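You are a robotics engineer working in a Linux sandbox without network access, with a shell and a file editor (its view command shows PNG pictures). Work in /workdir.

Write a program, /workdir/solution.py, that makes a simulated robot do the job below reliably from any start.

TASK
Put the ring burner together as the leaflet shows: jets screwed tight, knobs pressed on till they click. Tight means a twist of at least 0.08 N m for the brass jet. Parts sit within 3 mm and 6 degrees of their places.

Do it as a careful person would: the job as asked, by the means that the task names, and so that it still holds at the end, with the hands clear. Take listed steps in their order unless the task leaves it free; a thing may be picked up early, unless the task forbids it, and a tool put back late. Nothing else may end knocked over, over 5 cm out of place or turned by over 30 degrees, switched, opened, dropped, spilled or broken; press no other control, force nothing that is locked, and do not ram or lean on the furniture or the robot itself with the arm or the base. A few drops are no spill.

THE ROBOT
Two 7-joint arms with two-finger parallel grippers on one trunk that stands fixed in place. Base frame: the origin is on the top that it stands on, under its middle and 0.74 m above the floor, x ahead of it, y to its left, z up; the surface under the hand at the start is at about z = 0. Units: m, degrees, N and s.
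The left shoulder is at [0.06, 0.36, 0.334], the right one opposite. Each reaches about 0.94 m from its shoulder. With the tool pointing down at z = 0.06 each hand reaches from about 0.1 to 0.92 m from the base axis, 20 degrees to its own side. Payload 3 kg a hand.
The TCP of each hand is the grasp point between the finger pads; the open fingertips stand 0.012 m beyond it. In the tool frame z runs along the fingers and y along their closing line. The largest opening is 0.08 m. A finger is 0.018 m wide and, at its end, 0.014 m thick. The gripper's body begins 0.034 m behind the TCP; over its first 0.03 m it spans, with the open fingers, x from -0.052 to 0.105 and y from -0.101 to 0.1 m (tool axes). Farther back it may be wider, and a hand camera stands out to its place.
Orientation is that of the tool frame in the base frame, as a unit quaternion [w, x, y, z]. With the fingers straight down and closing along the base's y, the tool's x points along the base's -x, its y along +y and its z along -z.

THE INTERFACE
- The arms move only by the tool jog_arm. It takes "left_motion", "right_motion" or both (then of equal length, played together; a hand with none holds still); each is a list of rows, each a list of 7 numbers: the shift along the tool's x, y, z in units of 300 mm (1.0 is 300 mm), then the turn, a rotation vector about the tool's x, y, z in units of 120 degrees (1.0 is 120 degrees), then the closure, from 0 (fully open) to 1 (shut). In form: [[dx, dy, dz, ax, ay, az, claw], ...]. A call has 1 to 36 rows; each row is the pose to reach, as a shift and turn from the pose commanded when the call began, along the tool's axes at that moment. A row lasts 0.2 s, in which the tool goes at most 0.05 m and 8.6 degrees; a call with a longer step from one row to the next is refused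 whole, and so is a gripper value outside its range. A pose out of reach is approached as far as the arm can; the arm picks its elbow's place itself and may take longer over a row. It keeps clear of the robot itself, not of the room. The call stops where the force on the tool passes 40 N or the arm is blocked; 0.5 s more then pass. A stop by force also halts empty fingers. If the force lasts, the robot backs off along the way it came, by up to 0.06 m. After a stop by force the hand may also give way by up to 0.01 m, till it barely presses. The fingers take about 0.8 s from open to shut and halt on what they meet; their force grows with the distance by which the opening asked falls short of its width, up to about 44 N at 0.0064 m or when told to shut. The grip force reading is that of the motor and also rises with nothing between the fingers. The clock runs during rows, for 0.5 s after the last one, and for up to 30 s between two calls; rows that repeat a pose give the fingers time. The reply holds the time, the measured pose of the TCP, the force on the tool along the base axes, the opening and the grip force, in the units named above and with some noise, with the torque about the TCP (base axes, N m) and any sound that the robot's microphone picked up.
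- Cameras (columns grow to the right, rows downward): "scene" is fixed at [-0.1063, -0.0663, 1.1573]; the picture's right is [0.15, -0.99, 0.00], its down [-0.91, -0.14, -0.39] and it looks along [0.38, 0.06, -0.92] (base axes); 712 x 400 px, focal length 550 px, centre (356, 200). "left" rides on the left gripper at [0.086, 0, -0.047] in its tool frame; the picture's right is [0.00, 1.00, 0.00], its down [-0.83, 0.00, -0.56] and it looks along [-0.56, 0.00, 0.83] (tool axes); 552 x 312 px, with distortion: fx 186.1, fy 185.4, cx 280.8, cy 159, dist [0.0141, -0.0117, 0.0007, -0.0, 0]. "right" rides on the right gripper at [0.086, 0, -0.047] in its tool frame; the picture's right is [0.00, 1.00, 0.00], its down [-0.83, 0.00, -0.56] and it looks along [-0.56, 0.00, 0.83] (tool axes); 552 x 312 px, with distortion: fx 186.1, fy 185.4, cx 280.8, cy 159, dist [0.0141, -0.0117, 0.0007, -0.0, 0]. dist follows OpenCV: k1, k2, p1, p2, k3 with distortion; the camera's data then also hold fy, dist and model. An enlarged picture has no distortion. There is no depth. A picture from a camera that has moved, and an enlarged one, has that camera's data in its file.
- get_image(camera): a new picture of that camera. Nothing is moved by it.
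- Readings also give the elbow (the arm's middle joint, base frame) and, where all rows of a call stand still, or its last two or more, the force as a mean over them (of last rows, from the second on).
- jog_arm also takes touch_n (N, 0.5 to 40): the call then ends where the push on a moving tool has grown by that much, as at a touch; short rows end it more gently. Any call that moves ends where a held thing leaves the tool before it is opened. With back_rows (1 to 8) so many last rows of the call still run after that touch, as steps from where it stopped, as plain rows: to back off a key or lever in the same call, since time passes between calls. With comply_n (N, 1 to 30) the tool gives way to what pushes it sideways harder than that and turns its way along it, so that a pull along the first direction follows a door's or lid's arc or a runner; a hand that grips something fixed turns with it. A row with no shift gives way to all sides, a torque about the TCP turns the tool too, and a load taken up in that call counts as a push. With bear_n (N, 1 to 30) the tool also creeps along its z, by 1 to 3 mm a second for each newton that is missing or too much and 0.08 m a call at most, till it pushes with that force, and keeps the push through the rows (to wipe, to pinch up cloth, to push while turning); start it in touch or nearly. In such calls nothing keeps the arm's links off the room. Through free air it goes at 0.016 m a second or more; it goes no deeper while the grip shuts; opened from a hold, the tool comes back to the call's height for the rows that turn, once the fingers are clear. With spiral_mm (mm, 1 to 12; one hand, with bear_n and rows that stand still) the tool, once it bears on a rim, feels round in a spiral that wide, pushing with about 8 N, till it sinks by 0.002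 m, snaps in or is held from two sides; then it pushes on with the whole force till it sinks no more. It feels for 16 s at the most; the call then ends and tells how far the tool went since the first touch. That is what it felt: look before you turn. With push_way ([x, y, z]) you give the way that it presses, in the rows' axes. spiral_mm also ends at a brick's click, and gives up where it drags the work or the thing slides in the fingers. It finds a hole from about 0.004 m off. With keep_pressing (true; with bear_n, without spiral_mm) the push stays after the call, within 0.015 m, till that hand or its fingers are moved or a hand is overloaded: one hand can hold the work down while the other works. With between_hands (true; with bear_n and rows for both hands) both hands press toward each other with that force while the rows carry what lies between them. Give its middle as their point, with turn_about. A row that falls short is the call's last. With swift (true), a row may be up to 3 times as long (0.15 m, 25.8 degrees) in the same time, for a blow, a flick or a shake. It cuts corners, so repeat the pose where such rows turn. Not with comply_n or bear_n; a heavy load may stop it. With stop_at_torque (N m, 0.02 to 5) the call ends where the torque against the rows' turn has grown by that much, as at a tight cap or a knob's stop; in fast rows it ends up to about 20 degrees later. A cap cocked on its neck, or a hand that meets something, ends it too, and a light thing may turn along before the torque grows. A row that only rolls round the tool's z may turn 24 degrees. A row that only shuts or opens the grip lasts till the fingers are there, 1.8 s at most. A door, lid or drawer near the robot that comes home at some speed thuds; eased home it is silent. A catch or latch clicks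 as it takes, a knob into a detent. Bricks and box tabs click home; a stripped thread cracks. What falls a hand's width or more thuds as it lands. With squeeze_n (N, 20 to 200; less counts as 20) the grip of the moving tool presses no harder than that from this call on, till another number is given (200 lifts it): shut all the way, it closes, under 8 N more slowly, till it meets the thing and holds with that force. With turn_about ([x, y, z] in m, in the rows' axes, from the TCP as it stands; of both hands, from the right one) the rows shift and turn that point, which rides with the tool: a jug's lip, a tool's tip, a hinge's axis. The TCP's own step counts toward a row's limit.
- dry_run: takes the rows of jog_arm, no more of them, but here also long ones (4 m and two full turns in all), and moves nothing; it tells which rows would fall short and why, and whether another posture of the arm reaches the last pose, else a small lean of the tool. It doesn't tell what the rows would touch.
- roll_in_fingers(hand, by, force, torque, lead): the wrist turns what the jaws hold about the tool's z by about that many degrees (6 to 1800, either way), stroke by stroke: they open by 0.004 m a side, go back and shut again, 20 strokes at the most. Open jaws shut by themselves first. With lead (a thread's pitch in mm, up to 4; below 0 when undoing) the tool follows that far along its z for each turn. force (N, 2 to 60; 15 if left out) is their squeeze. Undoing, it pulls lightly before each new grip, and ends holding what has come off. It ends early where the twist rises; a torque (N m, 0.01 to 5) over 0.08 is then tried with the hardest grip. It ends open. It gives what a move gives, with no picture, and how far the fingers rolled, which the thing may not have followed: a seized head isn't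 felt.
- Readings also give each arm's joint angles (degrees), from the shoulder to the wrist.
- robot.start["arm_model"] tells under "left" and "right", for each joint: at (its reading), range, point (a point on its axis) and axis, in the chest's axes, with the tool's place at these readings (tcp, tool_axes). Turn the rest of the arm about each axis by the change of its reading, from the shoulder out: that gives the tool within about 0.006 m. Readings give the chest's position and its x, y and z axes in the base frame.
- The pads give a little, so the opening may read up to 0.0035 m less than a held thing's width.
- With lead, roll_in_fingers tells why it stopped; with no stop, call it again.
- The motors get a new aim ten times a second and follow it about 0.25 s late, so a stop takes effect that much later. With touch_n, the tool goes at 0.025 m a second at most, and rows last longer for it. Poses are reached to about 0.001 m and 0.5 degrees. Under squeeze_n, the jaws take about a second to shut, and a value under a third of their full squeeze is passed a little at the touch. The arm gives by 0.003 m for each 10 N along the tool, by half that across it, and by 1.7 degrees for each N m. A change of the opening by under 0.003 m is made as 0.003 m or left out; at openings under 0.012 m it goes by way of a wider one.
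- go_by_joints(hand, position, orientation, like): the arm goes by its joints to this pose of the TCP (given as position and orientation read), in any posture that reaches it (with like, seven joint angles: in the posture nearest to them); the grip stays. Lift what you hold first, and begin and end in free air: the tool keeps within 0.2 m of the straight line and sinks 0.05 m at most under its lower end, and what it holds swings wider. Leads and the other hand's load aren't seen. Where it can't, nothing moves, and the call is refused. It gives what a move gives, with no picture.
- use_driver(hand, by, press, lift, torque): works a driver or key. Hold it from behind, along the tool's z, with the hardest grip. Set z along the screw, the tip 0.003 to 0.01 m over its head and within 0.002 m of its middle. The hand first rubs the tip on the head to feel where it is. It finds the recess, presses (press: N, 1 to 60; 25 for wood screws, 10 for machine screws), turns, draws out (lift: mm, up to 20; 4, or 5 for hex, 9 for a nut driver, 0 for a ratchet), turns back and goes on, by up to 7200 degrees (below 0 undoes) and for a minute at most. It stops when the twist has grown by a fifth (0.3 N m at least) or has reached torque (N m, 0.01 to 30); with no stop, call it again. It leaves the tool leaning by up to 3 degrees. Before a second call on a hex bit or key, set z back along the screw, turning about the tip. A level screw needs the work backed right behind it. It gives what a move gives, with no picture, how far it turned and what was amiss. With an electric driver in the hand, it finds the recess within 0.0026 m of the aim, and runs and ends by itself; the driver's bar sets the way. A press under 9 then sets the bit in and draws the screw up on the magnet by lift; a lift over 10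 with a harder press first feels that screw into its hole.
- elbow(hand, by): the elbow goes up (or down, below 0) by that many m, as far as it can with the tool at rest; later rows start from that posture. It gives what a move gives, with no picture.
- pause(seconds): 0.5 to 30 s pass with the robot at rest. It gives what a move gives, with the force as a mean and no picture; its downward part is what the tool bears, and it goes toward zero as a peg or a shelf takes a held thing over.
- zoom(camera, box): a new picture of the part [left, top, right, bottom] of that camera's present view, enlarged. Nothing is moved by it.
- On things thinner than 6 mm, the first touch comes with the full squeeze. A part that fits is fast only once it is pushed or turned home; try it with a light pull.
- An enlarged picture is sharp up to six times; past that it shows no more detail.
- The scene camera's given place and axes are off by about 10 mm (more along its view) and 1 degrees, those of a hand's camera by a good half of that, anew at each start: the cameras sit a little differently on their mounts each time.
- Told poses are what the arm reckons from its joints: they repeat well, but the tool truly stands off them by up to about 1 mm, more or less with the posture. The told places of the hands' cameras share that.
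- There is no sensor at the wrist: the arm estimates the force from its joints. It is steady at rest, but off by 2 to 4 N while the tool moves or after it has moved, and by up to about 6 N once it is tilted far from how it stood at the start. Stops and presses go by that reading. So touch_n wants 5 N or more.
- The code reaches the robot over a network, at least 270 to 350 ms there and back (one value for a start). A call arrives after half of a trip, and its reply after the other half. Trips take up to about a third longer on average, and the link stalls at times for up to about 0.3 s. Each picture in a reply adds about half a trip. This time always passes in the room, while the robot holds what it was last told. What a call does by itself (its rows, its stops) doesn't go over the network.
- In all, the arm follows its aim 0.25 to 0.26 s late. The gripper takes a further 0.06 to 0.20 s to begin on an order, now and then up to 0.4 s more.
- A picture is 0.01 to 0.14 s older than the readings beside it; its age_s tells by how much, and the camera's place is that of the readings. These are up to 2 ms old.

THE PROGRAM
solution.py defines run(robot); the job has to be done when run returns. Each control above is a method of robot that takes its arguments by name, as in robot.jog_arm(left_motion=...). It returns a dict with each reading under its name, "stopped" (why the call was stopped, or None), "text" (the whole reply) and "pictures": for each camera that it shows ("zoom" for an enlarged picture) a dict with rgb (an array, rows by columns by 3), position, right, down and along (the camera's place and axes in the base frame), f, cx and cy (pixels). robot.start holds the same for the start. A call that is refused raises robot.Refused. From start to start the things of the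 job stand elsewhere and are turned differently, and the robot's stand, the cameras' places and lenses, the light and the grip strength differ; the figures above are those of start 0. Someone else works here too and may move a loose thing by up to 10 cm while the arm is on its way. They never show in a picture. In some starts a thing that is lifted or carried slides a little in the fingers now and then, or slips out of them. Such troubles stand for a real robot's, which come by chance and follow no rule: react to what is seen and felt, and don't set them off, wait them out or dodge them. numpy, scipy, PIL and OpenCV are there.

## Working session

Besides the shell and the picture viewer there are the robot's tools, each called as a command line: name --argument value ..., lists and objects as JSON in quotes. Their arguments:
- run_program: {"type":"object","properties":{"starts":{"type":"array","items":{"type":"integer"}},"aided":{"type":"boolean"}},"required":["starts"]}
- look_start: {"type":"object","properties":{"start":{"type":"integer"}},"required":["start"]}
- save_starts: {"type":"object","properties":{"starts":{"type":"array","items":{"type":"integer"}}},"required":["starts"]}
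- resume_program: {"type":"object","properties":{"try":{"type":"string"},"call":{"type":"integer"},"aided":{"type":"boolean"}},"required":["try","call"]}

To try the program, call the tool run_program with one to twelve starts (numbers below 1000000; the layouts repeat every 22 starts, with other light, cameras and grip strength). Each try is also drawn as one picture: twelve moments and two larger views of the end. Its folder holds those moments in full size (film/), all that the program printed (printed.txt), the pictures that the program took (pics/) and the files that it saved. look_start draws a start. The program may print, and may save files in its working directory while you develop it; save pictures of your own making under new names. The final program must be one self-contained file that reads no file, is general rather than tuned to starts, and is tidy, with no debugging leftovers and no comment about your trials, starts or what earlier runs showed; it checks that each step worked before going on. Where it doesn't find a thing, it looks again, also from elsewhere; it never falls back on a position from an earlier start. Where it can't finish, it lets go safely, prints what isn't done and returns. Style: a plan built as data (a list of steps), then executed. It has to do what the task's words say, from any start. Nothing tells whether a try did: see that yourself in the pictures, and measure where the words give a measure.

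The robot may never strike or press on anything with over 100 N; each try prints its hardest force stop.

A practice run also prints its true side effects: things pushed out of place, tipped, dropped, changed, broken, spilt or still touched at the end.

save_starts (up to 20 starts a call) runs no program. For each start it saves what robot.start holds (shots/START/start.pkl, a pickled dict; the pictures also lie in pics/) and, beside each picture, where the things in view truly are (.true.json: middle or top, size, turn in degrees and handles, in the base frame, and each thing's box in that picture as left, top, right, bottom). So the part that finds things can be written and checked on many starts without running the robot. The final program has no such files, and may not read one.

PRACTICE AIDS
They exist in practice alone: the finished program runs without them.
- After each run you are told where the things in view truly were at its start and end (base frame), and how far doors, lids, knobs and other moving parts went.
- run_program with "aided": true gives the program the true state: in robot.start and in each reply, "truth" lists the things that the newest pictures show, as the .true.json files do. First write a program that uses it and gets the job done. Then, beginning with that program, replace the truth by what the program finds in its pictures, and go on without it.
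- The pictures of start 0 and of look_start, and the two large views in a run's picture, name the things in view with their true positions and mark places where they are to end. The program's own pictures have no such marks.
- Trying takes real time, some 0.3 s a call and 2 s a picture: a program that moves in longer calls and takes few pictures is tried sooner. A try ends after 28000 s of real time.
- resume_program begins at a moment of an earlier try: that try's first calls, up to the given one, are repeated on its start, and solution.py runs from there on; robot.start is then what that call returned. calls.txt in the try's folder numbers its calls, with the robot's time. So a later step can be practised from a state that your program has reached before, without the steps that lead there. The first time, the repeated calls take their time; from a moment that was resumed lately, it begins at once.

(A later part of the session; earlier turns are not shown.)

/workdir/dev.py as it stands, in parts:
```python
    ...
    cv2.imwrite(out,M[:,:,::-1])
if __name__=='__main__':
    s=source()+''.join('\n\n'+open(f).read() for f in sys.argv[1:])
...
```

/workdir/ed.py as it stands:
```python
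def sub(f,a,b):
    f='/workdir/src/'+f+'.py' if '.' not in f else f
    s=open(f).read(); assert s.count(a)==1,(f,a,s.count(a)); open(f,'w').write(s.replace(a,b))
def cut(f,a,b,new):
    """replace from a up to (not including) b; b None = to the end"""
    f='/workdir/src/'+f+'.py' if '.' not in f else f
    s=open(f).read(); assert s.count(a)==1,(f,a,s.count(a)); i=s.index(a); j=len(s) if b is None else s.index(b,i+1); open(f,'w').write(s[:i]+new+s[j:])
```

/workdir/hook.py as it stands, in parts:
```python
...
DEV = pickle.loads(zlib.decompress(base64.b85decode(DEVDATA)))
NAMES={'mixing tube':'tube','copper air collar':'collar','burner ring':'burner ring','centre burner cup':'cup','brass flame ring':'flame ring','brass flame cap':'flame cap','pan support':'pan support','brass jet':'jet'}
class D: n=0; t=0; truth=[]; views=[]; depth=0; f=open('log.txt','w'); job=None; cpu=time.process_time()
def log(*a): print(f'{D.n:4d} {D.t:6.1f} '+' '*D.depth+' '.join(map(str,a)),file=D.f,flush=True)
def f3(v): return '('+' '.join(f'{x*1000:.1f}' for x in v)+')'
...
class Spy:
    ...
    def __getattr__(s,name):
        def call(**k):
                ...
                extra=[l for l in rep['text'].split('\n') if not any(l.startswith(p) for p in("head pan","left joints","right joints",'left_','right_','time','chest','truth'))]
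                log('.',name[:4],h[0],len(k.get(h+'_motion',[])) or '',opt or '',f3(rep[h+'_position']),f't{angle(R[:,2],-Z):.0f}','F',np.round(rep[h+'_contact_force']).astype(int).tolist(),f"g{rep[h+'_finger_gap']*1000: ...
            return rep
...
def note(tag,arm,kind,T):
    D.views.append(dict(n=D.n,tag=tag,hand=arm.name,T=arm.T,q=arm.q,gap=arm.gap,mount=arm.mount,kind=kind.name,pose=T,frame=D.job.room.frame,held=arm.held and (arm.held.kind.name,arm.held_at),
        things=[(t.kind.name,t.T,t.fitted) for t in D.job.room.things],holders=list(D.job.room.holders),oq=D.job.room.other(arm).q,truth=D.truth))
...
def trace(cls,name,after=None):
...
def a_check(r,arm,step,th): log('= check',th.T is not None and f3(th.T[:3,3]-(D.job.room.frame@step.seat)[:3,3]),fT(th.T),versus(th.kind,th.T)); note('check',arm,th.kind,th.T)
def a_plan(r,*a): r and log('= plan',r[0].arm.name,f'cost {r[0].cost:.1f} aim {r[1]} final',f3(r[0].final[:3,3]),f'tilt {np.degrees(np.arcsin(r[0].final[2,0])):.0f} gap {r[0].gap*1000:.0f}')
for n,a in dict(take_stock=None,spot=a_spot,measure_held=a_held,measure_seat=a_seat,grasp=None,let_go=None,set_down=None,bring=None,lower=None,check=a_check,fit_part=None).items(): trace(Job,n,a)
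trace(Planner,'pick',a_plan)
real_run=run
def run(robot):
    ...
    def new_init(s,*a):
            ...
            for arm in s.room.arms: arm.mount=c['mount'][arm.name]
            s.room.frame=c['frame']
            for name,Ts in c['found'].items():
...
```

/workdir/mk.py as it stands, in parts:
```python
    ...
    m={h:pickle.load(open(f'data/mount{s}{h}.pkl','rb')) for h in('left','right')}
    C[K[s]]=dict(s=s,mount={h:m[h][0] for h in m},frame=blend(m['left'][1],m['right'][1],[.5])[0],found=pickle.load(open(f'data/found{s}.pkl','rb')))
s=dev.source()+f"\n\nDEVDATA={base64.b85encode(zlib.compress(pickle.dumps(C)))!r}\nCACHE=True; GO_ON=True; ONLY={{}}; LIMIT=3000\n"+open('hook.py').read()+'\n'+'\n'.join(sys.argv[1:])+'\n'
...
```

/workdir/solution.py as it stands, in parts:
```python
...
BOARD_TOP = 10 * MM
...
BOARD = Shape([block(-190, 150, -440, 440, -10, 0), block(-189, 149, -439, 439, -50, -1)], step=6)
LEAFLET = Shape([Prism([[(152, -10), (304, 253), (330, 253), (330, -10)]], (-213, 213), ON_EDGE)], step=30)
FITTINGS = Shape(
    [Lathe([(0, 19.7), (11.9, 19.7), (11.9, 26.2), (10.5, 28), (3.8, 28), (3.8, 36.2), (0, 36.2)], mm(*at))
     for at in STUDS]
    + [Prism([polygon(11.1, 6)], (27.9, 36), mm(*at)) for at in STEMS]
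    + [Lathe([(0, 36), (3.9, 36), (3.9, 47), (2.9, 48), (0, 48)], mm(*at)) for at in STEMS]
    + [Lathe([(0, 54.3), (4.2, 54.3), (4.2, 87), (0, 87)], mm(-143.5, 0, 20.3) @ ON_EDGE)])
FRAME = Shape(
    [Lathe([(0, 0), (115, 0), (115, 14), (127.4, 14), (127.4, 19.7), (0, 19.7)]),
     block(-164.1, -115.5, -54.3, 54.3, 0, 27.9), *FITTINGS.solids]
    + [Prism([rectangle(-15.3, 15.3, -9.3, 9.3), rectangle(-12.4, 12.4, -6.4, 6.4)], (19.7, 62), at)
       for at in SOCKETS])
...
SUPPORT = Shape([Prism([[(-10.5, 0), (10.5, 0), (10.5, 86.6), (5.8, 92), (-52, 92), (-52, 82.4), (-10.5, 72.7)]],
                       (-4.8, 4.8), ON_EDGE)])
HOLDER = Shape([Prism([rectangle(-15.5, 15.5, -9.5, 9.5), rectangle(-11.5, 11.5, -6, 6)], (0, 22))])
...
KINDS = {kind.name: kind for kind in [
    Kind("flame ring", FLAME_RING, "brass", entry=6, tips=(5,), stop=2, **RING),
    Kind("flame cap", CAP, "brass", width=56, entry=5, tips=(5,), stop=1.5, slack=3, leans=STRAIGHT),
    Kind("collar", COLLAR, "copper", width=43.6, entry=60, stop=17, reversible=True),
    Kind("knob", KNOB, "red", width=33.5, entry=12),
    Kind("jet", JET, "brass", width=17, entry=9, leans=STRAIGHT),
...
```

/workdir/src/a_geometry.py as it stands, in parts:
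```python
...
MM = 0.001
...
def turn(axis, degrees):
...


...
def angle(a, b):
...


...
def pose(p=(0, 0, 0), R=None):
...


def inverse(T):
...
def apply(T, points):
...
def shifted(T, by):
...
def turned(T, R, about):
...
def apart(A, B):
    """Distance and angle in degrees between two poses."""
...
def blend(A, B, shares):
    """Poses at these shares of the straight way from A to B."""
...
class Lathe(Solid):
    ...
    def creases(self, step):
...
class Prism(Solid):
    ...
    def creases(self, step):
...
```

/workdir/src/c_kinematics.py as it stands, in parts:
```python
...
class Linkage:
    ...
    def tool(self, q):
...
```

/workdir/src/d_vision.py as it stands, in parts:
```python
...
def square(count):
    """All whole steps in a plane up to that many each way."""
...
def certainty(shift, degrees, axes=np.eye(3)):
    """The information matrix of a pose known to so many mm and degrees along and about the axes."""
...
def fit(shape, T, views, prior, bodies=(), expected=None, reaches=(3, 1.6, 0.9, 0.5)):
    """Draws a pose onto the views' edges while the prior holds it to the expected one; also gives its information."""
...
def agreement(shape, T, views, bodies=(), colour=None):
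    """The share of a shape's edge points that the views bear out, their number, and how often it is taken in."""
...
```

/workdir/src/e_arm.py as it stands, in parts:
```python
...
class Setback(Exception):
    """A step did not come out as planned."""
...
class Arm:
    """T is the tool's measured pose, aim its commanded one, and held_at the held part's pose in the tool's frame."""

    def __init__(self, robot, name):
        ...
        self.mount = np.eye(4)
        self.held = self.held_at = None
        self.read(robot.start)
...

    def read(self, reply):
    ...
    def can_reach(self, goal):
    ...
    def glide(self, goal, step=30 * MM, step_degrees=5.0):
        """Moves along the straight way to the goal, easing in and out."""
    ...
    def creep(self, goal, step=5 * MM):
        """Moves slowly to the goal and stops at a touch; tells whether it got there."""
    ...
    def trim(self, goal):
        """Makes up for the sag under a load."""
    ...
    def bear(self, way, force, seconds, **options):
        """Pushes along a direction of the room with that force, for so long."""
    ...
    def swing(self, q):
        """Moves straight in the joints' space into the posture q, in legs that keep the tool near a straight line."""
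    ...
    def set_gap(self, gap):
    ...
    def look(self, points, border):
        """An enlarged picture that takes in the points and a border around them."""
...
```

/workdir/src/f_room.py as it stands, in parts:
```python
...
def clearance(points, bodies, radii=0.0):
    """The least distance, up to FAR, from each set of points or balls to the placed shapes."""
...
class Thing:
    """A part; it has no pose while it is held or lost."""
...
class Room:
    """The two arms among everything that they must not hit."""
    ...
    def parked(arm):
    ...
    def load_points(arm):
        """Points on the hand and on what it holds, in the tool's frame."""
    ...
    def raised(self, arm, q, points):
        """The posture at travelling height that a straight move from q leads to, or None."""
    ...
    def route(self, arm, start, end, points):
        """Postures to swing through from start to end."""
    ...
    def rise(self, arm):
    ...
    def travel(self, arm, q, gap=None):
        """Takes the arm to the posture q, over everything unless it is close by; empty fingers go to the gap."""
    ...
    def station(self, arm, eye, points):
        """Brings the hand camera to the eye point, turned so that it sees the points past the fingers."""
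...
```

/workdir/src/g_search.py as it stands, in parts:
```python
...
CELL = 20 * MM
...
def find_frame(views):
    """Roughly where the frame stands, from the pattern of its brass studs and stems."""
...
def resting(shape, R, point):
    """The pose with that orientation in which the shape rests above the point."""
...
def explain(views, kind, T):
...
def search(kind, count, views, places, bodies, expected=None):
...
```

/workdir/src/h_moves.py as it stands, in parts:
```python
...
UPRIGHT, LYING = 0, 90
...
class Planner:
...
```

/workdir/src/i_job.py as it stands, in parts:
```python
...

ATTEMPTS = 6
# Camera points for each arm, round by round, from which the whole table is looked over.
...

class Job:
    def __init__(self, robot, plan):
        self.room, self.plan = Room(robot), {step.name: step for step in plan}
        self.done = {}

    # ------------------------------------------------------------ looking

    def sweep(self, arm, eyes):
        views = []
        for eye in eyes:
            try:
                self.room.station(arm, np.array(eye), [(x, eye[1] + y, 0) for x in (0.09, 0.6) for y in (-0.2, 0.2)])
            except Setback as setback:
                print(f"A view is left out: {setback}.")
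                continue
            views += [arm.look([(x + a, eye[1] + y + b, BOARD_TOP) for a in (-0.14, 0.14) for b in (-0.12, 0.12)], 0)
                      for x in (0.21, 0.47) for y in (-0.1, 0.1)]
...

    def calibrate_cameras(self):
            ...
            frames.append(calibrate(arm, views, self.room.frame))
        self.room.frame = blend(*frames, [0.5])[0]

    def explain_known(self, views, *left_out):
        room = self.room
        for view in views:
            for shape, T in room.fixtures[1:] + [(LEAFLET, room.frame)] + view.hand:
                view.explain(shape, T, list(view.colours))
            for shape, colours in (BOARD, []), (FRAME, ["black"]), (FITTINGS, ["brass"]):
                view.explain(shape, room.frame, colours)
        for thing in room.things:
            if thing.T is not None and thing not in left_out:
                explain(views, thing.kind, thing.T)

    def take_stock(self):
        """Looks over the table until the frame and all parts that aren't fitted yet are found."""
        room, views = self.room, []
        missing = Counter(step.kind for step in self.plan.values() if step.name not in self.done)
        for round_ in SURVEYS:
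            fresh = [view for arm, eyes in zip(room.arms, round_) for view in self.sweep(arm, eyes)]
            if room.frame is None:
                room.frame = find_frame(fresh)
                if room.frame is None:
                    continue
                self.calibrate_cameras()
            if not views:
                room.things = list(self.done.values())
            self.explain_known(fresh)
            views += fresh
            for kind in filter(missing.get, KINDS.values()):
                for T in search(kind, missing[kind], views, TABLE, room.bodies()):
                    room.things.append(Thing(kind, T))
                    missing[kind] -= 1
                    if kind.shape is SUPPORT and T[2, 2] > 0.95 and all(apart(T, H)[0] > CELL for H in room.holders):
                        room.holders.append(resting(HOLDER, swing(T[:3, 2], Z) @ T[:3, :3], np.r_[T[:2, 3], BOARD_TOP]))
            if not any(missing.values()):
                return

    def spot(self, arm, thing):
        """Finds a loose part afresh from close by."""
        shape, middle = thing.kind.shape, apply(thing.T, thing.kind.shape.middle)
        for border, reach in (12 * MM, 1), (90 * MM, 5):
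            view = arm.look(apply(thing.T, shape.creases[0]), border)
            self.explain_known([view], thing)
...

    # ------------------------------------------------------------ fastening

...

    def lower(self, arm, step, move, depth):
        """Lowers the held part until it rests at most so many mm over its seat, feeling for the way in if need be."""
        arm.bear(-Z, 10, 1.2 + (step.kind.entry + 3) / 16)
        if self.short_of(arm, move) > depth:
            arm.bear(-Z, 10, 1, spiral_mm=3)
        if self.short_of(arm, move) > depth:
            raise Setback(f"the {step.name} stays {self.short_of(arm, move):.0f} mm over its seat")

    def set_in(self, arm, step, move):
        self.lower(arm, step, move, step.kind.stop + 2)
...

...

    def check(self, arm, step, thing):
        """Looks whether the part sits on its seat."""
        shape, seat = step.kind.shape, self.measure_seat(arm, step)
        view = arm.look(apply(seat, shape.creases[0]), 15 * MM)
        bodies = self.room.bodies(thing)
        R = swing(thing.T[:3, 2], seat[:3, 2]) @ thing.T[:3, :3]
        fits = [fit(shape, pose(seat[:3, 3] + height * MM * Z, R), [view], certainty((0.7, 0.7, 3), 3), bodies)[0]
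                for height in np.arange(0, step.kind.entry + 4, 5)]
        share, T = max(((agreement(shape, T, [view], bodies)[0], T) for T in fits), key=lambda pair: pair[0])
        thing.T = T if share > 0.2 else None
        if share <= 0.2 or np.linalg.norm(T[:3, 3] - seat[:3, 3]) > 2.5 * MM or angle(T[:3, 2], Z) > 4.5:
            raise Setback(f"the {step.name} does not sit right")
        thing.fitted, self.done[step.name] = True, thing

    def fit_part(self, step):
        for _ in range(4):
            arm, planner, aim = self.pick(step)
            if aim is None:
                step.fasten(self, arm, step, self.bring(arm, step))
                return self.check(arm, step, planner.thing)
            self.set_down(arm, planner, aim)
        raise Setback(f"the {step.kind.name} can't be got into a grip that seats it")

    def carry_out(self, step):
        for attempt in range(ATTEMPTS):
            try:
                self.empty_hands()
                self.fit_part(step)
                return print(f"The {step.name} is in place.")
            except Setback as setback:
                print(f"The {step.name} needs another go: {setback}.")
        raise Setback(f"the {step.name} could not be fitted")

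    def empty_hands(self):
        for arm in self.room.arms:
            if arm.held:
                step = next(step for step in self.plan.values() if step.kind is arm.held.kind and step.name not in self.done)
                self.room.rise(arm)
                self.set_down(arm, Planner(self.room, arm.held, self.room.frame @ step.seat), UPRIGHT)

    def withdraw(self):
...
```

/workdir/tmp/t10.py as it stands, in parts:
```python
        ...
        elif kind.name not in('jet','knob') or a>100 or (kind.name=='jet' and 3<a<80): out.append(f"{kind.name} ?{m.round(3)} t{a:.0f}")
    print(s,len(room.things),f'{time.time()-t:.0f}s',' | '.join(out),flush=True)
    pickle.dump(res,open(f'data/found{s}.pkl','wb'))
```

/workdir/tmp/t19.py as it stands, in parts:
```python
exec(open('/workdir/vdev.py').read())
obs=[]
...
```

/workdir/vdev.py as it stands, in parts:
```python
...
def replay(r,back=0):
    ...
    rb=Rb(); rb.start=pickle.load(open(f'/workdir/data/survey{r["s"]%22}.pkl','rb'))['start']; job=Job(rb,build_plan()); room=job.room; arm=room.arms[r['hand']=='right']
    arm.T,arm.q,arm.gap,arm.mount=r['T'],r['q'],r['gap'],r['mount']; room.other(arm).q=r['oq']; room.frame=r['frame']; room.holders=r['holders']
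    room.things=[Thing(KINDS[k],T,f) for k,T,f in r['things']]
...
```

```bash
cd /workdir && cat > /tmp/edit1.py <<'EOF'
import sys; sys.path.insert(0,'/workdir')
from ed import *
sub('e_arm','self.held = self.held_at = None','self.held = self.held_at = self.held_width = None')
sub('e_arm','''"""T is the tool's measured pose, aim its commanded one, and held_at the held part's pose in the tool's frame."""''',
 '''"""T is the tool's measured pose, aim its commanded one, and held_at a held part's pose in the tool's frame."""''')
cut('i_job','class Job:','    # ------------------------------------------------------------ looking','''class Job:
    def __init__(self, robot, plan):
        self.room, self.plan = Room(robot), {step.name: step for step in plan}
        self.done = {}
        self.surveys = itertools.cycle(SURVEYS)
        self.latest = None

    def seat(self, step):
        return self.room.frame @ step.seat

    def planner(self, kind, *left_out):
        """A planner for the next step that needs a part of that kind."""
        step = next(step for step in self.plan.values() if step.kind is kind and step.name not in self.done)
        return Planner(self.room, kind, self.seat(step), self.room.bodies(*left_out))

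''')
sub('i_job','''        self.room.frame = blend(*frames, [0.5])[0]
''','''        self.room.board = self.room.frame = blend(*frames, [0.5])[0]
''')
cut('i_job','    def explain_known','    # ------------------------------------------------------------ fastening','''    def explain_known(self, views, *left_out):
        room = self.room
        for view in views:
            for shape, T in room.fixtures[1:] + [(LEAFLET, room.board)] + view.hand:
                view.explain(shape, T, list(view.colours))
            view.explain(BOARD, room.board)
            view.explain(FRAME, room.frame, ["black"])
            view.explain(FITTINGS, room.frame, ["brass"])
        for thing in room.things:
            if thing.T is not None and thing not in left_out:
                explain(views, thing.kind, thing.T)

    def take_stock(self):
        """Looks over the table until the frame and all parts that aren't fitted yet are found."""
        room, views = self.room, []
        missing = Counter(step.kind for step in self.plan.values() if step.name not in self.done)
        for survey in itertools.islice(self.surveys, len(SURVEYS)):
            fresh = [view for arm, eyes in zip(room.arms, survey) for view in self.sweep(arm, eyes)]
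            if room.frame is None:
                room.board = room.frame = find_frame(fresh)
                if room.frame is None:
                    continue
                self.calibrate_cameras()
            if not views:
                room.things = list(self.done.values())
            self.explain_known(fresh)
            views += fresh
            for kind in filter(missing.get, KINDS.values()):
                for T in search(kind, missing[kind], views, TABLE, room.bodies()):
                    room.things.append(Thing(kind, T))
                    missing[kind] -= 1
                    if kind.shape is SUPPORT and T[2, 2] > 0.95 and not self.done:
                        room.holders.append(resting(HOLDER, swing(T[:3, 2], Z) @ T[:3, :3], np.r_[T[:2, 3], BOARD_TOP]))
            if not any(missing.values()):
                return

    def find(self, arm, thing, border, reach):
        """Looks for a loose part within so many cells of where it was; tells whether it is there."""
        view = arm.look(apply(thing.T, thing.kind.shape.creases[0]), border * MM)
        self.explain_known([view], thing)
        places = apply(thing.T, thing.kind.shape.middle)[:2] + CELL * square(reach)
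        for thing.T in search(thing.kind, 1, [view], places, self.room.bodies(thing), thing.T):
            return True
        return False

    def spot(self, arm, thing):
        """Finds a loose part afresh; tells whether it was seen from close by."""
        if self.find(arm, thing, 12, 1):
            return True
        if self.find(arm, thing, 90, 5):
            return False
        ground = thing.T[:3, 3] * (1, 1, 0)
        for aside in (-0.05, 0, 0), (0.03, 0.06, 0):
            self.room.station(arm, ground + aside + 0.3 * Z, ground + np.c_[0.13 * square(1), np.zeros(9)])
            if self.find(arm, thing, 120, 6):
                return False
        thing.T = None
        raise Setback(f"the {thing.kind.name} is not where it was")

    def measure_held(self, arm):
        """Finds how the held part sits in the fingers; it counts as unmoved unless the picture says otherwise."""
        shape, expected, axes = arm.held.kind.shape, arm.T @ arm.held_at, arm.T[:3, :3]
        views = [arm.look(apply(expected, shape.creases[0]), 15 * MM)]
        T = fit(shape, expected, views, certainty((0.6, 0.6, 0.5), 1, axes), reaches=(2, 1.2, 0.7, 0.4))[0]
        options = [(max(1.15 * agreement(shape, T, views)[0], 0.15), T)]
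        for slid, swung in itertools.product((0, 6), (0, -15, 15)):
            start = shifted(turned(expected, turn(axes[:, 1], swung), arm.T[:3, 3]), -slid * MM * Z)
            T = fit(shape, start, views, certainty((3, 0.6, 3), (2, 6, 1), axes), reaches=(5, 3, 2, 1.2, 0.7, 0.4))[0]
            options.append((agreement(shape, T, views)[0], T))
        arm.held_at = inverse(arm.T) @ max(options, key=lambda option: option[0])[1]

    def measure_seat(self, arm, step):
        """Finds the step's seat from close by."""
        room, seat = self.room, self.seat(step)
        views = [arm.look(apply(seat, step.kind.shape.creases[0]), border * MM) for border in (15, 90)]
        load = [(arm.held.kind.shape, arm.T @ arm.held_at)] if arm.held else []
        frame = fit(FRAME, room.frame, views, certainty(1, 0.15), room.bodies(FRAME) + load)[0]
        shifts = []
        for name in step.mates:
            mate, due = self.done[name], frame @ self.plan[name].seat
            T = fit(mate.kind.shape, pose(due[:3, 3], mate.T[:3, :3]), views, certainty((1, 1, 0.3), 0.2),
                    room.bodies(mate) + load)[0]
            shifts.append(T[:3, 3] - due[:3, 3])
        return shifted(pose((frame @ step.seat)[:3, 3], seat[:3, :3]), np.mean(shifts, axis=0) if shifts else 0)

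    # ------------------------------------------------------------ handling

    def loose(self, kind=None):
        return [thing for thing in self.room.things
                if kind in (None, thing.kind) and not thing.fitted and thing.T is not None]

    def taking(self, things):
        """The best move that takes one of the things on its way to a seat, and that thing."""
        for way in Planner.direct, Planner.indirect:
            options = [(way(self.planner(thing.kind, thing), thing.T), thing) for thing in things]
            if any(move for move, _ in options):
                return min(options, key=lambda option: option[0].cost if option[0] else np.inf)
        return None, None

    def in_the_way(self, things):
        """A loose part that can be taken, and without which one of the things could."""
        for thing in things:
            others = sorted(self.loose(), key=lambda other: clearance(apply(thing.T, thing.kind.shape.skin()),
                                                                      [(other.kind.shape, other.T)]))
            for other in [other for other in others if other not in things][:3]:
                planner = self.planner(thing.kind, thing, other)
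                if (planner.direct(thing.T) or planner.indirect(thing.T)) and self.taking([other])[0]:
                    return other
        return None

    def choose(self, step):
        """The part to take next for the step, and the move that takes it."""
        if any(thing.T is None for thing in self.room.things) or not self.loose(step.kind):
            self.take_stock()
        things = self.loose(step.kind)
        if not things:
            raise Setback(f"no {step.kind.name} was found")
        things = [thing for thing in things if self.off_seat(step, thing.T)[0] < 25] or things
        move, thing = self.taking(things)
        if move is None and (other := self.in_the_way(things)):
            move, thing = self.taking([other])
        if move is None:
            things[0].T = None
            raise Setback(f"the fingers can't get at a {step.kind.name}")
        return move, thing

    def off_seat(self, step, T):
        """How many mm a part at T is beside its seat and over it."""
        way = (T[:3, 3] - self.seat(step)[:3, 3]) / MM
        return np.hypot(*way[:2]), way[2]

    def approach(self, move):
        self.latest = move
        self.room.travel(move.arm, move.q, None if move.arm.held else move.gap)

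    @staticmethod
    def close_to(arm, move):
        distance, degrees = apart(arm.T, move.hover)
        return move.arm is arm and distance < 15 * MM and degrees < 12

    def pick(self, step):
        """Closes a hand on the handiest part for the step, and gives its arm."""
        move, thing = self.choose(step)
        for _ in range(6):
            arm = move.arm
            self.approach(move)
            sharp = self.spot(arm, thing)
            move = self.taking([thing])[0]
            if move is None:
                raise Setback(f"the fingers can't get at that {thing.kind.name}")
            if sharp and self.close_to(arm, move):
                self.grasp(move, thing)
                return arm
        raise Setback(f"the {thing.kind.name} is not seen the same way twice")

    def grasp(self, move, thing):
        arm, self.latest = move.arm, move
        if abs(arm.gap - move.gap) > 2 * MM:
            arm.set_gap(move.gap)
        arm.glide(move.hover)
        arrived = arm.can_reach(move.final) and arm.creep(move.final)
        if arrived:
            arm.set_gap(0)
        if not arrived or not move.width - 5 * MM < arm.gap < move.width + 2.5 * MM:
            arm.set_gap(move.gap)
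            arm.glide(move.hover, 10 * MM)
            raise Setback(f"the fingers did not get round the {thing.kind.name}")
        miss = apply(inverse(move.final), arm.T[:3, 3]) * (1, 0, 1)
        arm.held, arm.held_at, arm.held_width = thing, shifted(inverse(move.final) @ thing.T, -miss), move.width
        thing.T = None

    def lift(self, arm):
        arm.glide(shifted(arm.aim, 35 * MM * Z), 10 * MM)

    def let_go(self, arm, gap):
        """Opens the fingers and draws the hand back."""
        thing, arm.held = arm.held, None
        thing.T = arm.T @ arm.held_at
        arm.set_gap(gap)
        clear = shifted(arm.T, -22 * MM * arm.T[:3, 2])
        arm.glide(clear, 8 * MM)
        arm.glide(shifted(clear, max(40, thing.kind.entry - thing.kind.stop + 10) * MM * Z), 15 * MM)

    def set_down(self, arm, anyhow=True):
        """Puts the held part on a free spot, upright if it can, and looks how it has come to rest."""
        thing, skin = arm.held, arm.held.kind.shape.skin()
        self.measure_held(arm)
        planner = self.planner(thing.kind)
        for aim, forced in [(UPRIGHT, False)] + anyhow * [(LYING, False), (UPRIGHT, True)]:
            if move := planner.put_down(arm, arm.held_at, arm.held_width, aim, arm.T[:3, 3], forced):
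                break
        else:
            raise Setback(f"there is no place to set the {thing.kind.name} down")
        self.approach(move)
        floor = apply(move.final @ arm.held_at, skin)[:, 2].min()
        self.measure_held(arm)
        final = shifted(move.final, (floor - apply(move.final @ arm.held_at, skin)[:, 2].min()) * Z)
        if arm.creep(shifted(final, 3 * MM * Z)):
            arm.creep(shifted(final, -0.3 * MM * Z), MM)
        self.let_go(arm, move.gap)
        thing.T = come_to_rest(thing.kind, thing.T, aim)
        self.spot(arm, thing)

    def seating(self, arm):
        return next(iter(self.planner(arm.held.kind).seatings(arm, arm.held_at, arm.held_width)), None)

    def bring(self, arm, step):
        """Carries the held part to just over its seat; gives the move that seats it, or None where none does."""
        move = self.seating(arm)
        for _ in range(4):
            if move is None:
                return None
            self.approach(move)
            self.measure_held(arm)
            correction = self.measure_seat(arm, step)[:3, 3] - self.seat(step)[:3, 3]
            move = self.seating(arm)
            if move and self.close_to(arm, move):
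                self.latest = move = move._replace(final=shifted(move.final, correction))
                arm.glide(shifted(move.hover, correction))
                if not arm.can_reach(move.final):
                    raise Setback(f"the {arm.name} arm can't reach the seat of the {step.name}")
                above = shifted(move.final, (step.kind.entry + 3) * MM * Z)
                arm.glide(above, 8 * MM)
                arm.trim(above)
                return move
        raise Setback(f"the {step.kind.name} does not keep still in the fingers")

''')
cut('i_job','    def lower(','    def set_in(','''    def lower(self, arm, step, move, depth):
        """Lowers the held part until it rests at most so many mm over its seat, feeling for the way in if need be."""
        for options in {}, {}, {"spiral_mm": 3}, {"spiral_mm": 5}:
            arm.bear(-Z, 10, 1 if options else 1.2 + max(self.short_of(arm, move), 0) / 12, **options)
            if self.short_of(arm, move) <= depth:
                return
        raise Setback(f"the {step.name} stays {self.short_of(arm, move):.0f} mm over its seat")

''')
cut('i_job','    def check(',None,'''    def check(self, arm, step, thing):
        """Looks whether the part sits on its seat; it counts as seated unless it clearly looks otherwise."""
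        shape, seat = step.kind.shape, self.measure_seat(arm, step)
        views, bodies = [arm.look(apply(seat, shape.creases[0]), 15 * MM)], self.room.bodies(thing)
        seated = pose(seat[:3, 3], swing(thing.T[:3, 2], seat[:3, 2]) @ thing.T[:3, :3])
        T = fit(shape, seated, views, certainty((0.5, 0.5, 0.2), (0.5, 0.5, 2)), bodies)[0]
        options = [(1.3 * agreement(shape, T, views, bodies)[0], T)]
        for height in np.arange(0, step.kind.entry + 4, 5):
            T = fit(shape, shifted(seated, height * MM * Z), views, certainty((0.7, 0.7, 3), 3), bodies)[0]
            options.append((agreement(shape, T, views, bodies)[0], T))
        share, thing.T = max(options, key=lambda option: option[0])
        if share < 0.2 or apart(thing.T, seated)[0] > 2.8 * MM or angle(thing.T[:3, 2], Z) > 5:
            raise Setback(f"the {step.name} does not sit right")
        thing.fitted, self.done[step.name] = True, thing

    # ------------------------------------------------------------ one step

    def holding(self):
        return next((arm for arm in self.room.arms if arm.held), None)

    def begun(self, arm, step):
        """The move that goes on with a part which was taken where it already sits in its mates, or None."""
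        T = arm.T @ arm.held_at
        beside, over = self.off_seat(step, T)
        if arm.held.kind is step.kind and beside < 2.5 and over < step.kind.entry and angle(T[:3, 2], Z) < 5:
            return self.latest._replace(final=shifted(arm.T, -over * MM * Z))
        return None

    def fit_part(self, step):
        for _ in range(6):
            arm, move = self.holding(), None
            if arm is None:
                arm = self.pick(step)
                if not (move := self.begun(arm, step)):
                    self.lift(arm)
            thing = arm.held
            if thing.kind is step.kind and (move := move or self.bring(arm, step)):
                step.fasten(self, arm, step, move)
                return self.check(arm, step, thing)
            self.set_down(arm)
        raise Setback(f"the {step.kind.name} can't be got into a grip that seats it")

    def carry_out(self, step):
        self.room.shunned.clear()
        for attempt in range(ATTEMPTS):
            try:
                if self.holding() and attempt % 3 == 2:
                    self.room.rise(self.holding())
                    self.set_down(self.holding(), anyhow=False)
                self.fit_part(step)
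                return print(f"The {step.name} is in place.")
            except Setback as setback:
                print(f"The {step.name} needs another go: {setback}.")
                self.room.shunned += [self.latest] if self.latest else []
        raise Setback(f"the {step.name} could not be fitted")

    def withdraw(self):
        """Puts down whatever is still held and takes the hands up."""
        for _ in range(3):
            try:
                for arm in self.room.arms:
                    if arm.held:
                        self.room.rise(arm)
                        self.set_down(arm)
                    self.room.rise(arm)
                return
            except Setback as setback:
                print(f"Withdrawing needs another go: {setback}.")
                self.room.shunned += [self.latest] if self.latest else []
''')
sub('i_job','ATTEMPTS = 6','ATTEMPTS = 8')
sub('hook.py','''def a_plan(r,*a): r and log('= plan',r[0].arm.name,f'cost {r[0].cost:.1f} aim {r[1]} final',f3(r[0].final[:3,3]),f'tilt {np.degrees(np.arcsin(r[0].final[2,0])):.0f} gap {r[0].gap*1000:.0f}')''',
'''def a_plan(r,*a): log('= plan',*((r[0].arm.name,f'cost {r[0].cost:.1f} final',f3(r[0].final[:3,3]),f'tilt {np.degrees(np.arcsin(r[0].final[2,0])):.0f} gap {r[0].gap*1000:.0f}') if r and r[0] else ['none']))''')
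sub('hook.py',"trace(Planner,'pick',a_plan)","trace(Job,'taking',a_plan)")
sub('hook.py',"s.room.frame=c['frame']","s.room.board=s.room.frame=c['frame']")
sub('hook.py',"""f"g{rep[h+'_finger_gap']*1000:.1f}",""","""f"g{rep[h+'_finger_gap']*1000:.1f}",'q'+','.join(str(round(x)) for x in rep[h+'_joint angles']) if name=='go_by_joints' else '',""")
sub('hook.py',"frame=D.job.room.frame,","frame=D.job.room.frame,board=D.job.room.board,")
sub('vdev.py',"room.frame=r['frame'];","room.frame=r['frame']; room.board=r.get('board',r['frame']);")
sub('lg',"> pick\\|","> taking\\|")
EOF
python /tmp/edit1.py && python dev.py && cat > tmp/t16.py <<'EOF'
exec(open('/workdir/vdev.py').read())
def world(s):
    r,arms,V,tr,Fs=calibrated(s,['none']); job=Job(r,build_plan()); room=job.room; room.arms=list(arms.values()); room.board=room.frame=blend(*Fs.values(),[.5])[0]
    for a in room.arms: a.q=Room.parked(a); a.T=a.aim=a.links.tool(a.q)
    for name,Ts in pickle.load(open(f'data/found{s}.pkl','rb')).items():
        for T in Ts:
            room.things.append(Thing(KINDS[name],T))
            if name=='pan support': room.holders.append(resting(HOLDER, swing(T[:3, 2], Z) @ T[:3, :3], np.r_[T[:2, 3], BOARD_TOP]))
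    return job,room
def go(room,m,held=None):
    """checks the route; returns number of stops"""
    arm=m.arm; o=room.other(arm); o.q=Room.parked(o); pts=room.load_points(arm)
    a=room.raised(arm,arm.q,pts); b=room.raised(arm,m.q,pts)
    if a is None or b is None: r='NORISE'
    else:
        try: r=len(room.route(arm,a,b,pts))
        except Setback: r='NOROUTE'
    arm.q=m.q; arm.T=arm.aim=arm.links.tool(m.q); return r
if __name__=='__main__':
  for s in map(int,sys.argv[1:]):
    job,room=world(s); t0=time.time(); out=[]
    for step in job.plan.values():
        t=time.time(); txt=''
        for k in range(5):
            things=job.loose(step.kind); m,th=job.taking(things)
            if m is None:
                o=job.in_the_way(things); txt+=f' BLOCKED at {things[0].T[:3,3].round(3)} t{angle(things[0].T[:3,2],Z):.0f} by {o and o.kind.name}'
                if o is None: th=things[0]; break
                m,th=job.taking([o])
            arm=m.arm; arm.gap=m.gap; r=go(room,m); arm.held,arm.held_at,arm.held_width=th,inverse(m.final)@th.T,m.width; arm.gap=m.width; T0=th.T; th.T=None
            txt+=f' {arm.name[0]}{m.cost:.0f}'+(f'/t{angle(m.final[:3,2],-Z):.0f}' if m.final[2,2]>-.99 else '')+(f' r{r}' if r!=1 else '')
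            m2=job.seating(arm) if th.kind is step.kind else None
            if m2: r=go(room,m2); txt+=(f' r{r}' if r!=1 else ''); arm.held=None; break
            p=job.planner(th.kind)
            for aim,forced in [(UPRIGHT, False),(LYING, False), (UPRIGHT, True)]:
                if m2:=p.put_down(arm,arm.held_at,arm.held_width,aim,arm.T[:3,3],forced): break
            if not m2: txt+=' NOPLACE'; arm.held=None; break
            r=go(room,m2); txt+=f' down{aim}{"!"*forced}'+(f' r{r}' if r!=1 else ''); th.T=come_to_rest(th.kind,m2.final@arm.held_at,aim); arm.held=None
        th.T=job.seat(step); th.fitted=True; job.done[step.name]=th
        out.append(f'{step.kind.name[:7]}{txt}'+(f' {time.time()-t:.0f}s' if time.time()-t>15 else ''))
    print('==',s,f'{time.time()-t0:.0f}s',' | '.join(out),flush=True)
EOF
cat tmp/o1 tmp/o2 | tail -3; ps aux | grep t10 | head -3; timeout 550 python tmp/t16.py 0 1
```

```text
19 19 176s jet ?[ 0.389 -0.13   0.018] t102
20 19 154s 
21 19 148s 
agent     4717  0.0  0.0   4164  2564 ?        R    23:04   0:00 grep t10
== 0 19Traceback (most recent call last):
  File "/tmp/edit1.py", line 340, in <module>
    sub('lg',"> pick\\|","> taking\\|")
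    ~~~^^^^^^^^^^^^^^^^^^^^^^^^^^^^^^^^
  File "/workdir/ed.py", line 3, in sub
    s=open(f).read(); assert s.count(a)==1,(f,a,s.count(a)); open(f,'w').write(s.replace(a,b))
      ~~~~^^^
FileNotFoundError: [Errno 2] No such file or directory: '/workdir/src/lg.py'
Traceback (most recent call last):
  File "/workdir/tmp/t16.py", line 16, in <module>
    try: opts.append((*Planner(room,th,room.frame@step.seat).pick(),th))
                       ~~~~~~~^^^^^^^^^^^^^^^^^^^^^^^^^^^^^^
TypeError: Planner.__init__() missing 1 required positional argument: 'bodies'
```

```bash
cd /workdir && sed -i 's/> pick\\|/> taking\\|/' lg && python dev.py && cat > tmp/t16.py <<'EOF'
exec(open('/workdir/vdev.py').read())
def world(s):
    r,arms,V,tr,Fs=calibrated(s,['none']); job=Job(r,build_plan()); room=job.room; room.arms=list(arms.values()); room.board=room.frame=blend(*Fs.values(),[.5])[0]
    for a in room.arms: a.q=Room.parked(a); a.T=a.aim=a.links.tool(a.q)
    for name,Ts in pickle.load(open(f'data/found{s}.pkl','rb')).items():
        for T in Ts:
            room.things.append(Thing(KINDS[name],T))
            if name=='pan support': room.holders.append(resting(HOLDER, swing(T[:3, 2], Z) @ T[:3, :3], np.r_[T[:2, 3], BOARD_TOP]))
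    return job,room
def go(room,m,held=None):
    """checks the route; returns number of stops"""
    arm=m.arm; o=room.other(arm); o.q=Room.parked(o); pts=room.load_points(arm)
    a=room.raised(arm,arm.q,pts); b=room.raised(arm,m.q,pts)
    if a is None or b is None: r='NORISE'
    else:
        try: r=len(room.route(arm,a,b,pts))
        except Setback: r='NOROUTE'
    arm.q=m.q; arm.T=arm.aim=arm.links.tool(m.q); return r
if __name__=='__main__':
  for s in map(int,sys.argv[1:]):
    job,room=world(s); t0=time.time(); out=[]
    for step in job.plan.values():
        t=time.time(); txt=''
        for k in range(5):
            things=job.loose(step.kind); m,th=job.taking(things)
            if m is None:
                o=job.in_the_way(things); txt+=f' BLOCKED at {things[0].T[:3,3].round(3)} t{angle(things[0].T[:3,2],Z):.0f} by {o and o.kind.name}'
                if o is None: th=things[0]; break
                m,th=job.taking([o])
            arm=m.arm; arm.gap=m.gap; r=go(room,m); arm.held,arm.held_at,arm.held_width=th,inverse(m.final)@th.T,m.width; arm.gap=m.width; T0=th.T; th.T=None
            txt+=f' {arm.name[0]}{m.cost:.0f}'+(f'/t{angle(m.final[:3,2],-Z):.0f}' if m.final[2,2]>-.99 else '')+(f' R{r}' if r!=1 else '')
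            m2=job.seating(arm) if th.kind is step.kind else None
            if m2: r=go(room,m2); txt+=(f' R{r}' if r!=1 else ''); arm.held=None; break
            p=job.planner(th.kind)
            for aim,forced in [(UPRIGHT, False),(LYING, False), (UPRIGHT, True)]:
                if m2:=p.put_down(arm,arm.held_at,arm.held_width,aim,arm.T[:3,3],forced): break
            if not m2: txt+=' NOPLACE'; arm.held=None; break
            r=go(room,m2); txt+=f' down{aim}{"!"*forced}'+(f' R{r}' if r!=1 else ''); th.T=come_to_rest(th.kind,m2.final@arm.held_at,aim); arm.held=None
        th.T=job.seat(step); th.fitted=True; job.done[step.name]=th
        out.append(f'{step.kind.name[-7:]}{txt}'+(f' {time.time()-t:.0f}s' if time.time()-t>25 else ''))
    print('==',s,f'{time.time()-t0:.0f}s','|'.join(out),flush=True)
EOF
(timeout 560 python tmp/t16.py 0 > tmp/o1 2>&1 &) ; timeout 560 python tmp/t16.py 1 > tmp/o2 2>&1; sleep 5; cat tmp/o1 tmp/o2
```

```text
1877 lines
== 0 59s jet l4 R2|jet l109 down90 l25/t35 down0 R2 l4|jet r115/t18 R2 down90 r24/t35 R2 down0 l4 R2|tube r4|tube r8|tube BLOCKED at [0.175 0.266 0.028] t90 by cup r2 down0 r18/t45 R2 down0 r5 R2|collar r4|collar r11/t15|collar l25/t49 R2 R2|cup r4|er ring l5|me ring r3|ame cap r3|support l5 R2|support l12/t15 R2 R2|support r13/t15 RNORISE|support r17/t44 down0 r6|knob l6 R2|knob r16/t20 RNORISE
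== 1 55s jet r4|jet r24/t53 down0 R2 r4|jet r25/t18 down0 r5|tube r2|tube r3|tube r4|collar r4|collar r4|collar r12/t30|cup r3|er ring l5|me ring r3|ame cap r3|support r10/t16 RNORISE|support r11/t16|support r16/t16 R2 RNOROUTE|support r16/t45 down0 r13/t30|knob l7 R2 R2|knob l22/t25 R2 down0 l5 R2
```

```bash
cd /workdir && cat > tmp/t17.py <<'EOF'
exec(open('/workdir/tmp/t16.py').read().split("if __name__")[0])
for s in map(int,sys.argv[1:]):
    job,room=world(s); print('==',s,room.frame[:3,3])
    for step in job.plan.values():
        if step.kind.name=='pan support': break
        th=job.loose(step.kind)[0]; th.T=job.seat(step); th.fitted=True; job.done[step.name]=th
    K=KINDS['pan support']
    for th in job.loose(K):
        print('thing',th.T[:3,3],'yaw',round(np.degrees(np.arctan2(th.T[1,0],th.T[0,0]))),'tilt',round(angle(th.T[:3,2],Z),1))
        for rank,g in enumerate(K.grips):
            for m in list(picks(room,K,th.T,g,room.bodies(th)))[:2]:
                held=inverse(m.final)@th.T
                ss=[min((x.cost for x in seatings(room,m.arm,K,held,m.width,job.seat(st),room.bodies(th))),default=np.inf) for st in job.plan.values() if st.kind is K]
                print('   ',rank,m.arm.name,round(m.cost,1),'lean',round(np.degrees(np.arcsin(m.final[2,0]))),np.degrees(m.q).round(),np.round(ss,1))
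EOF
python tmp/t17.py 0 1
```

```text
== 0 [ 0.3797 -0.035   0.01  ]
thing [ 0.2897 -0.302   0.0084] yaw 0 tilt 1.2
    0 left 3.9 lean -1 [-44.  44. -32.  91.  26.  53.  95.] [2.6 3.1 2.8 3.9]
    0 left 5.4 lean -1 [-44.  43. -32.  91.  26.  53.  95.] [2.6 3.1 2.8 3.9]
    1 left 5.0 lean -16 [-38.  51. -39.  83.  16.  61. 106.] [3.2 3.1 4.6 inf]
    1 left 6.5 lean -16 [-38.  50. -39.  83.  16.  61. 106.] [3.2 3.1 4.5 inf]
    2 right 6.8 lean -31 [  11.   -7.   -1.  159.    5.   59. -173.] [3.1 3.5 inf inf]
    2 left 6.9 lean -31 [-54.  52. -12.  70. -18.  74. 126.] [3.5 4.3 inf inf]
    3 left 3.9 lean 1 [-44.  44. -32.  91.  26.  53. -85.] [2.6 2.3 3.5 2.6]
    3 left 4.9 lean 16 [-38.  51. -39.  83.  16.  61. -74.] [3.  2.4 5.1 3. ]
    4 right 7.6 lean 46 [ 37.   2.   5. 161. -38.  59. -15.] [inf inf inf inf]
    4 left 7.8 lean -46 [-25.  50. -46. 124. -10. -22.  53.] [inf inf inf inf]
thing [ 0.29   -0.3489  0.0083] yaw 0 tilt 0.4
    1 left 8.7 lean -15 [-37.  70. -59.  62.  41.  76.  97.] [3.2 3.1 4.6 inf]
    1 left 10.2 lean -15 [-36.  70. -59.  62.  41.  76.  97.] [3.2 3.1 4.5 inf]
    2 right 6.8 lean -30 [   2.   -8.   -0.  160.    1.   59. -179.] [3.1 3.5 inf inf]
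    2 right 8.3 lean -30 [   2.   -9.   -0.  160.    1.   59. -179.] [3.1 3.5 inf inf]
    3 left 8.6 lean 15 [-37.  70. -59.  62.  41.  76. -83.] [3.  2.4 5.1 3. ]
    3 left 10.2 lean 15 [-36.  70. -59.  62.  41.  76. -83.] [3.  2.4 5.1 3. ]
thing [ 0.2922 -0.3959  0.0102] yaw 0 tilt 1.3
    2 right 7.0 lean -29 [  -7.  -10.    0.  161.   -3.   58. -185.] [3.1 3.5 inf inf]
    2 right 8.5 lean -29 [  -7.  -10.    0.  161.   -3.   58. -185.] [3.1 3.5 inf inf]
thing [ 0.2903 -0.4461  0.0099] yaw 0 tilt 0.9
    1 right 9.6 lean 15 [ 28. -22. -38. 169. 139. -18.  28.] [3.1 3.2 3.2 2.6]
    1 right 11.0 lean 15 [ 29. -22. -38. 169. 138. -18.  30.] [3.1 3.1 3.2 2.6]
    2 right 6.8 lean -30 [ -15.   -7.    1.  159.   -9.   58. -187.] [3.1 3.5 inf inf]
    2 right 8.3 lean -30 [ -15.   -8.    1.  159.   -9.   59. -187.] [3.1 3.5 inf inf]
    3 right 10.0 lean -15 [  28.  -22.  -38.  169.  139.  -18. -152.] [2.3 3.8 3.3 3.4]
    3 right 11.5 lean -15 [  29.  -22.  -38.  169.  138.  -18. -150.] [2.3 3.8 3.3 3.4]
    4 right 6.7 lean 54 [-46.  11.  -4. 152.  35.  68.  11.] [inf inf inf inf]
    4 right 6.9 lean 44 [-41.   3.  -5. 159.  35.  59.  15.] [inf inf inf inf]
== 1 [ 0.3795 -0.1352  0.01  ]
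thing [ 0.2897 -0.5428  0.0093] yaw 0 tilt 0.9
    1 right 6.4 lean -16 [ -35.  -12.    2.  163.  -11.   43. -205.] [3.2 3.2 inf inf]
    1 right 6.8 lean 14 [ -89.   -1.   30.  155. -144.  -23.  -92.] [4.2 3.2 3.6 4.4]
    2 right 6.5 lean -31 [ -30.   -1.    1.  152.  -16.   58. -197.] [3.2 3.5 inf inf]
    2 right 8.0 lean -31 [ -30.   -2.    1.  152.  -16.   59. -197.] [3.2 3.5 inf inf]
    3 right 5.2 lean 16 [-36. -12.   2. 163. -11.  43. -25.] [2.4 2.8 3.3 inf]
    3 right 6.7 lean -14 [ -53.   -1.   -6.  155. -146.  -23.   90.] [2.6 3.5 3.8 5.3]
    4 right 5.2 lean 46 [-55.  13.  -1. 144.  26.  66.  14.] [inf inf inf inf]
    4 right 6.3 lean 56 [-58.  21.  -1. 136.  26.  76.  12.] [inf inf inf inf]
thing [ 0.2894 -0.4985  0.0099] yaw 0 tilt 2.0
    1 right 8.1 lean -16 [  23.  -26.  -54.  166.  -38.   51. -176.] [3.2 3.2 inf inf]
    1 right 9.6 lean -16 [  22.  -26.  -54.  166.  -38.   52. -176.] [3.2 3.2 inf inf]
    2 right 6.5 lean -31 [ -22.   -5.    1.  156.  -14.   58. -190.] [3.2 3.5 inf inf]
    2 right 8.0 lean -31 [ -22.   -5.    1.  156.  -14.   59. -190.] [3.2 3.5 inf inf]
    3 right 7.3 lean 16 [ 25. -27. -57. 166. -40.  53.   5.] [2.4 2.8 3.3 inf]
    3 right 8.8 lean 16 [ 25. -27. -56. 166. -40.  53.   5.] [2.4 2.8 3.3 inf]
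thing [ 0.2901 -0.4013  0.011 ] yaw 0 tilt 0.8
    2 right 6.9 lean -30 [  -7.   -9.    1.  160.   -4.   59. -183.] [3.2 3.5 inf inf]
    2 right 8.4 lean -30 [  -7.   -9.    1.  160.   -4.   59. -183.] [3.2 3.5 inf inf]
    4 left 6.2 lean -46 [-44.  53. -33. 103.  -9. -12.  44.] [inf inf inf inf]
    4 left 7.7 lean -46 [-44.  53. -33. 103.  -9. -12.  44.] [inf inf inf inf]
thing [ 0.2895 -0.4473  0.0098] yaw 0 tilt 0.8
    1 right 9.0 lean -16 [-143.   37.  115.  167.  -45.   58. -164.] [3.2 3.2 inf inf]
    1 right 10.5 lean -16 [-143.   37.  116.  167.  -45.   59. -164.] [3.2 3.2 inf inf]
    2 right 6.7 lean -31 [ -15.   -7.    1.  158.   -8.   59. -189.] [3.2 3.5 inf inf]
    2 right 8.2 lean -31 [ -15.   -7.    1.  158.   -8.   59. -189.] [3.2 3.5 inf inf]
    3 right 8.3 lean 16 [-143.   37.  115.  167.  -45.   58.   16.] [2.4 2.8 3.3 inf]
    3 right 9.9 lean 16 [-143.   37.  116.  167.  -45.   59.   16.] [2.4 2.8 3.3 inf]
```

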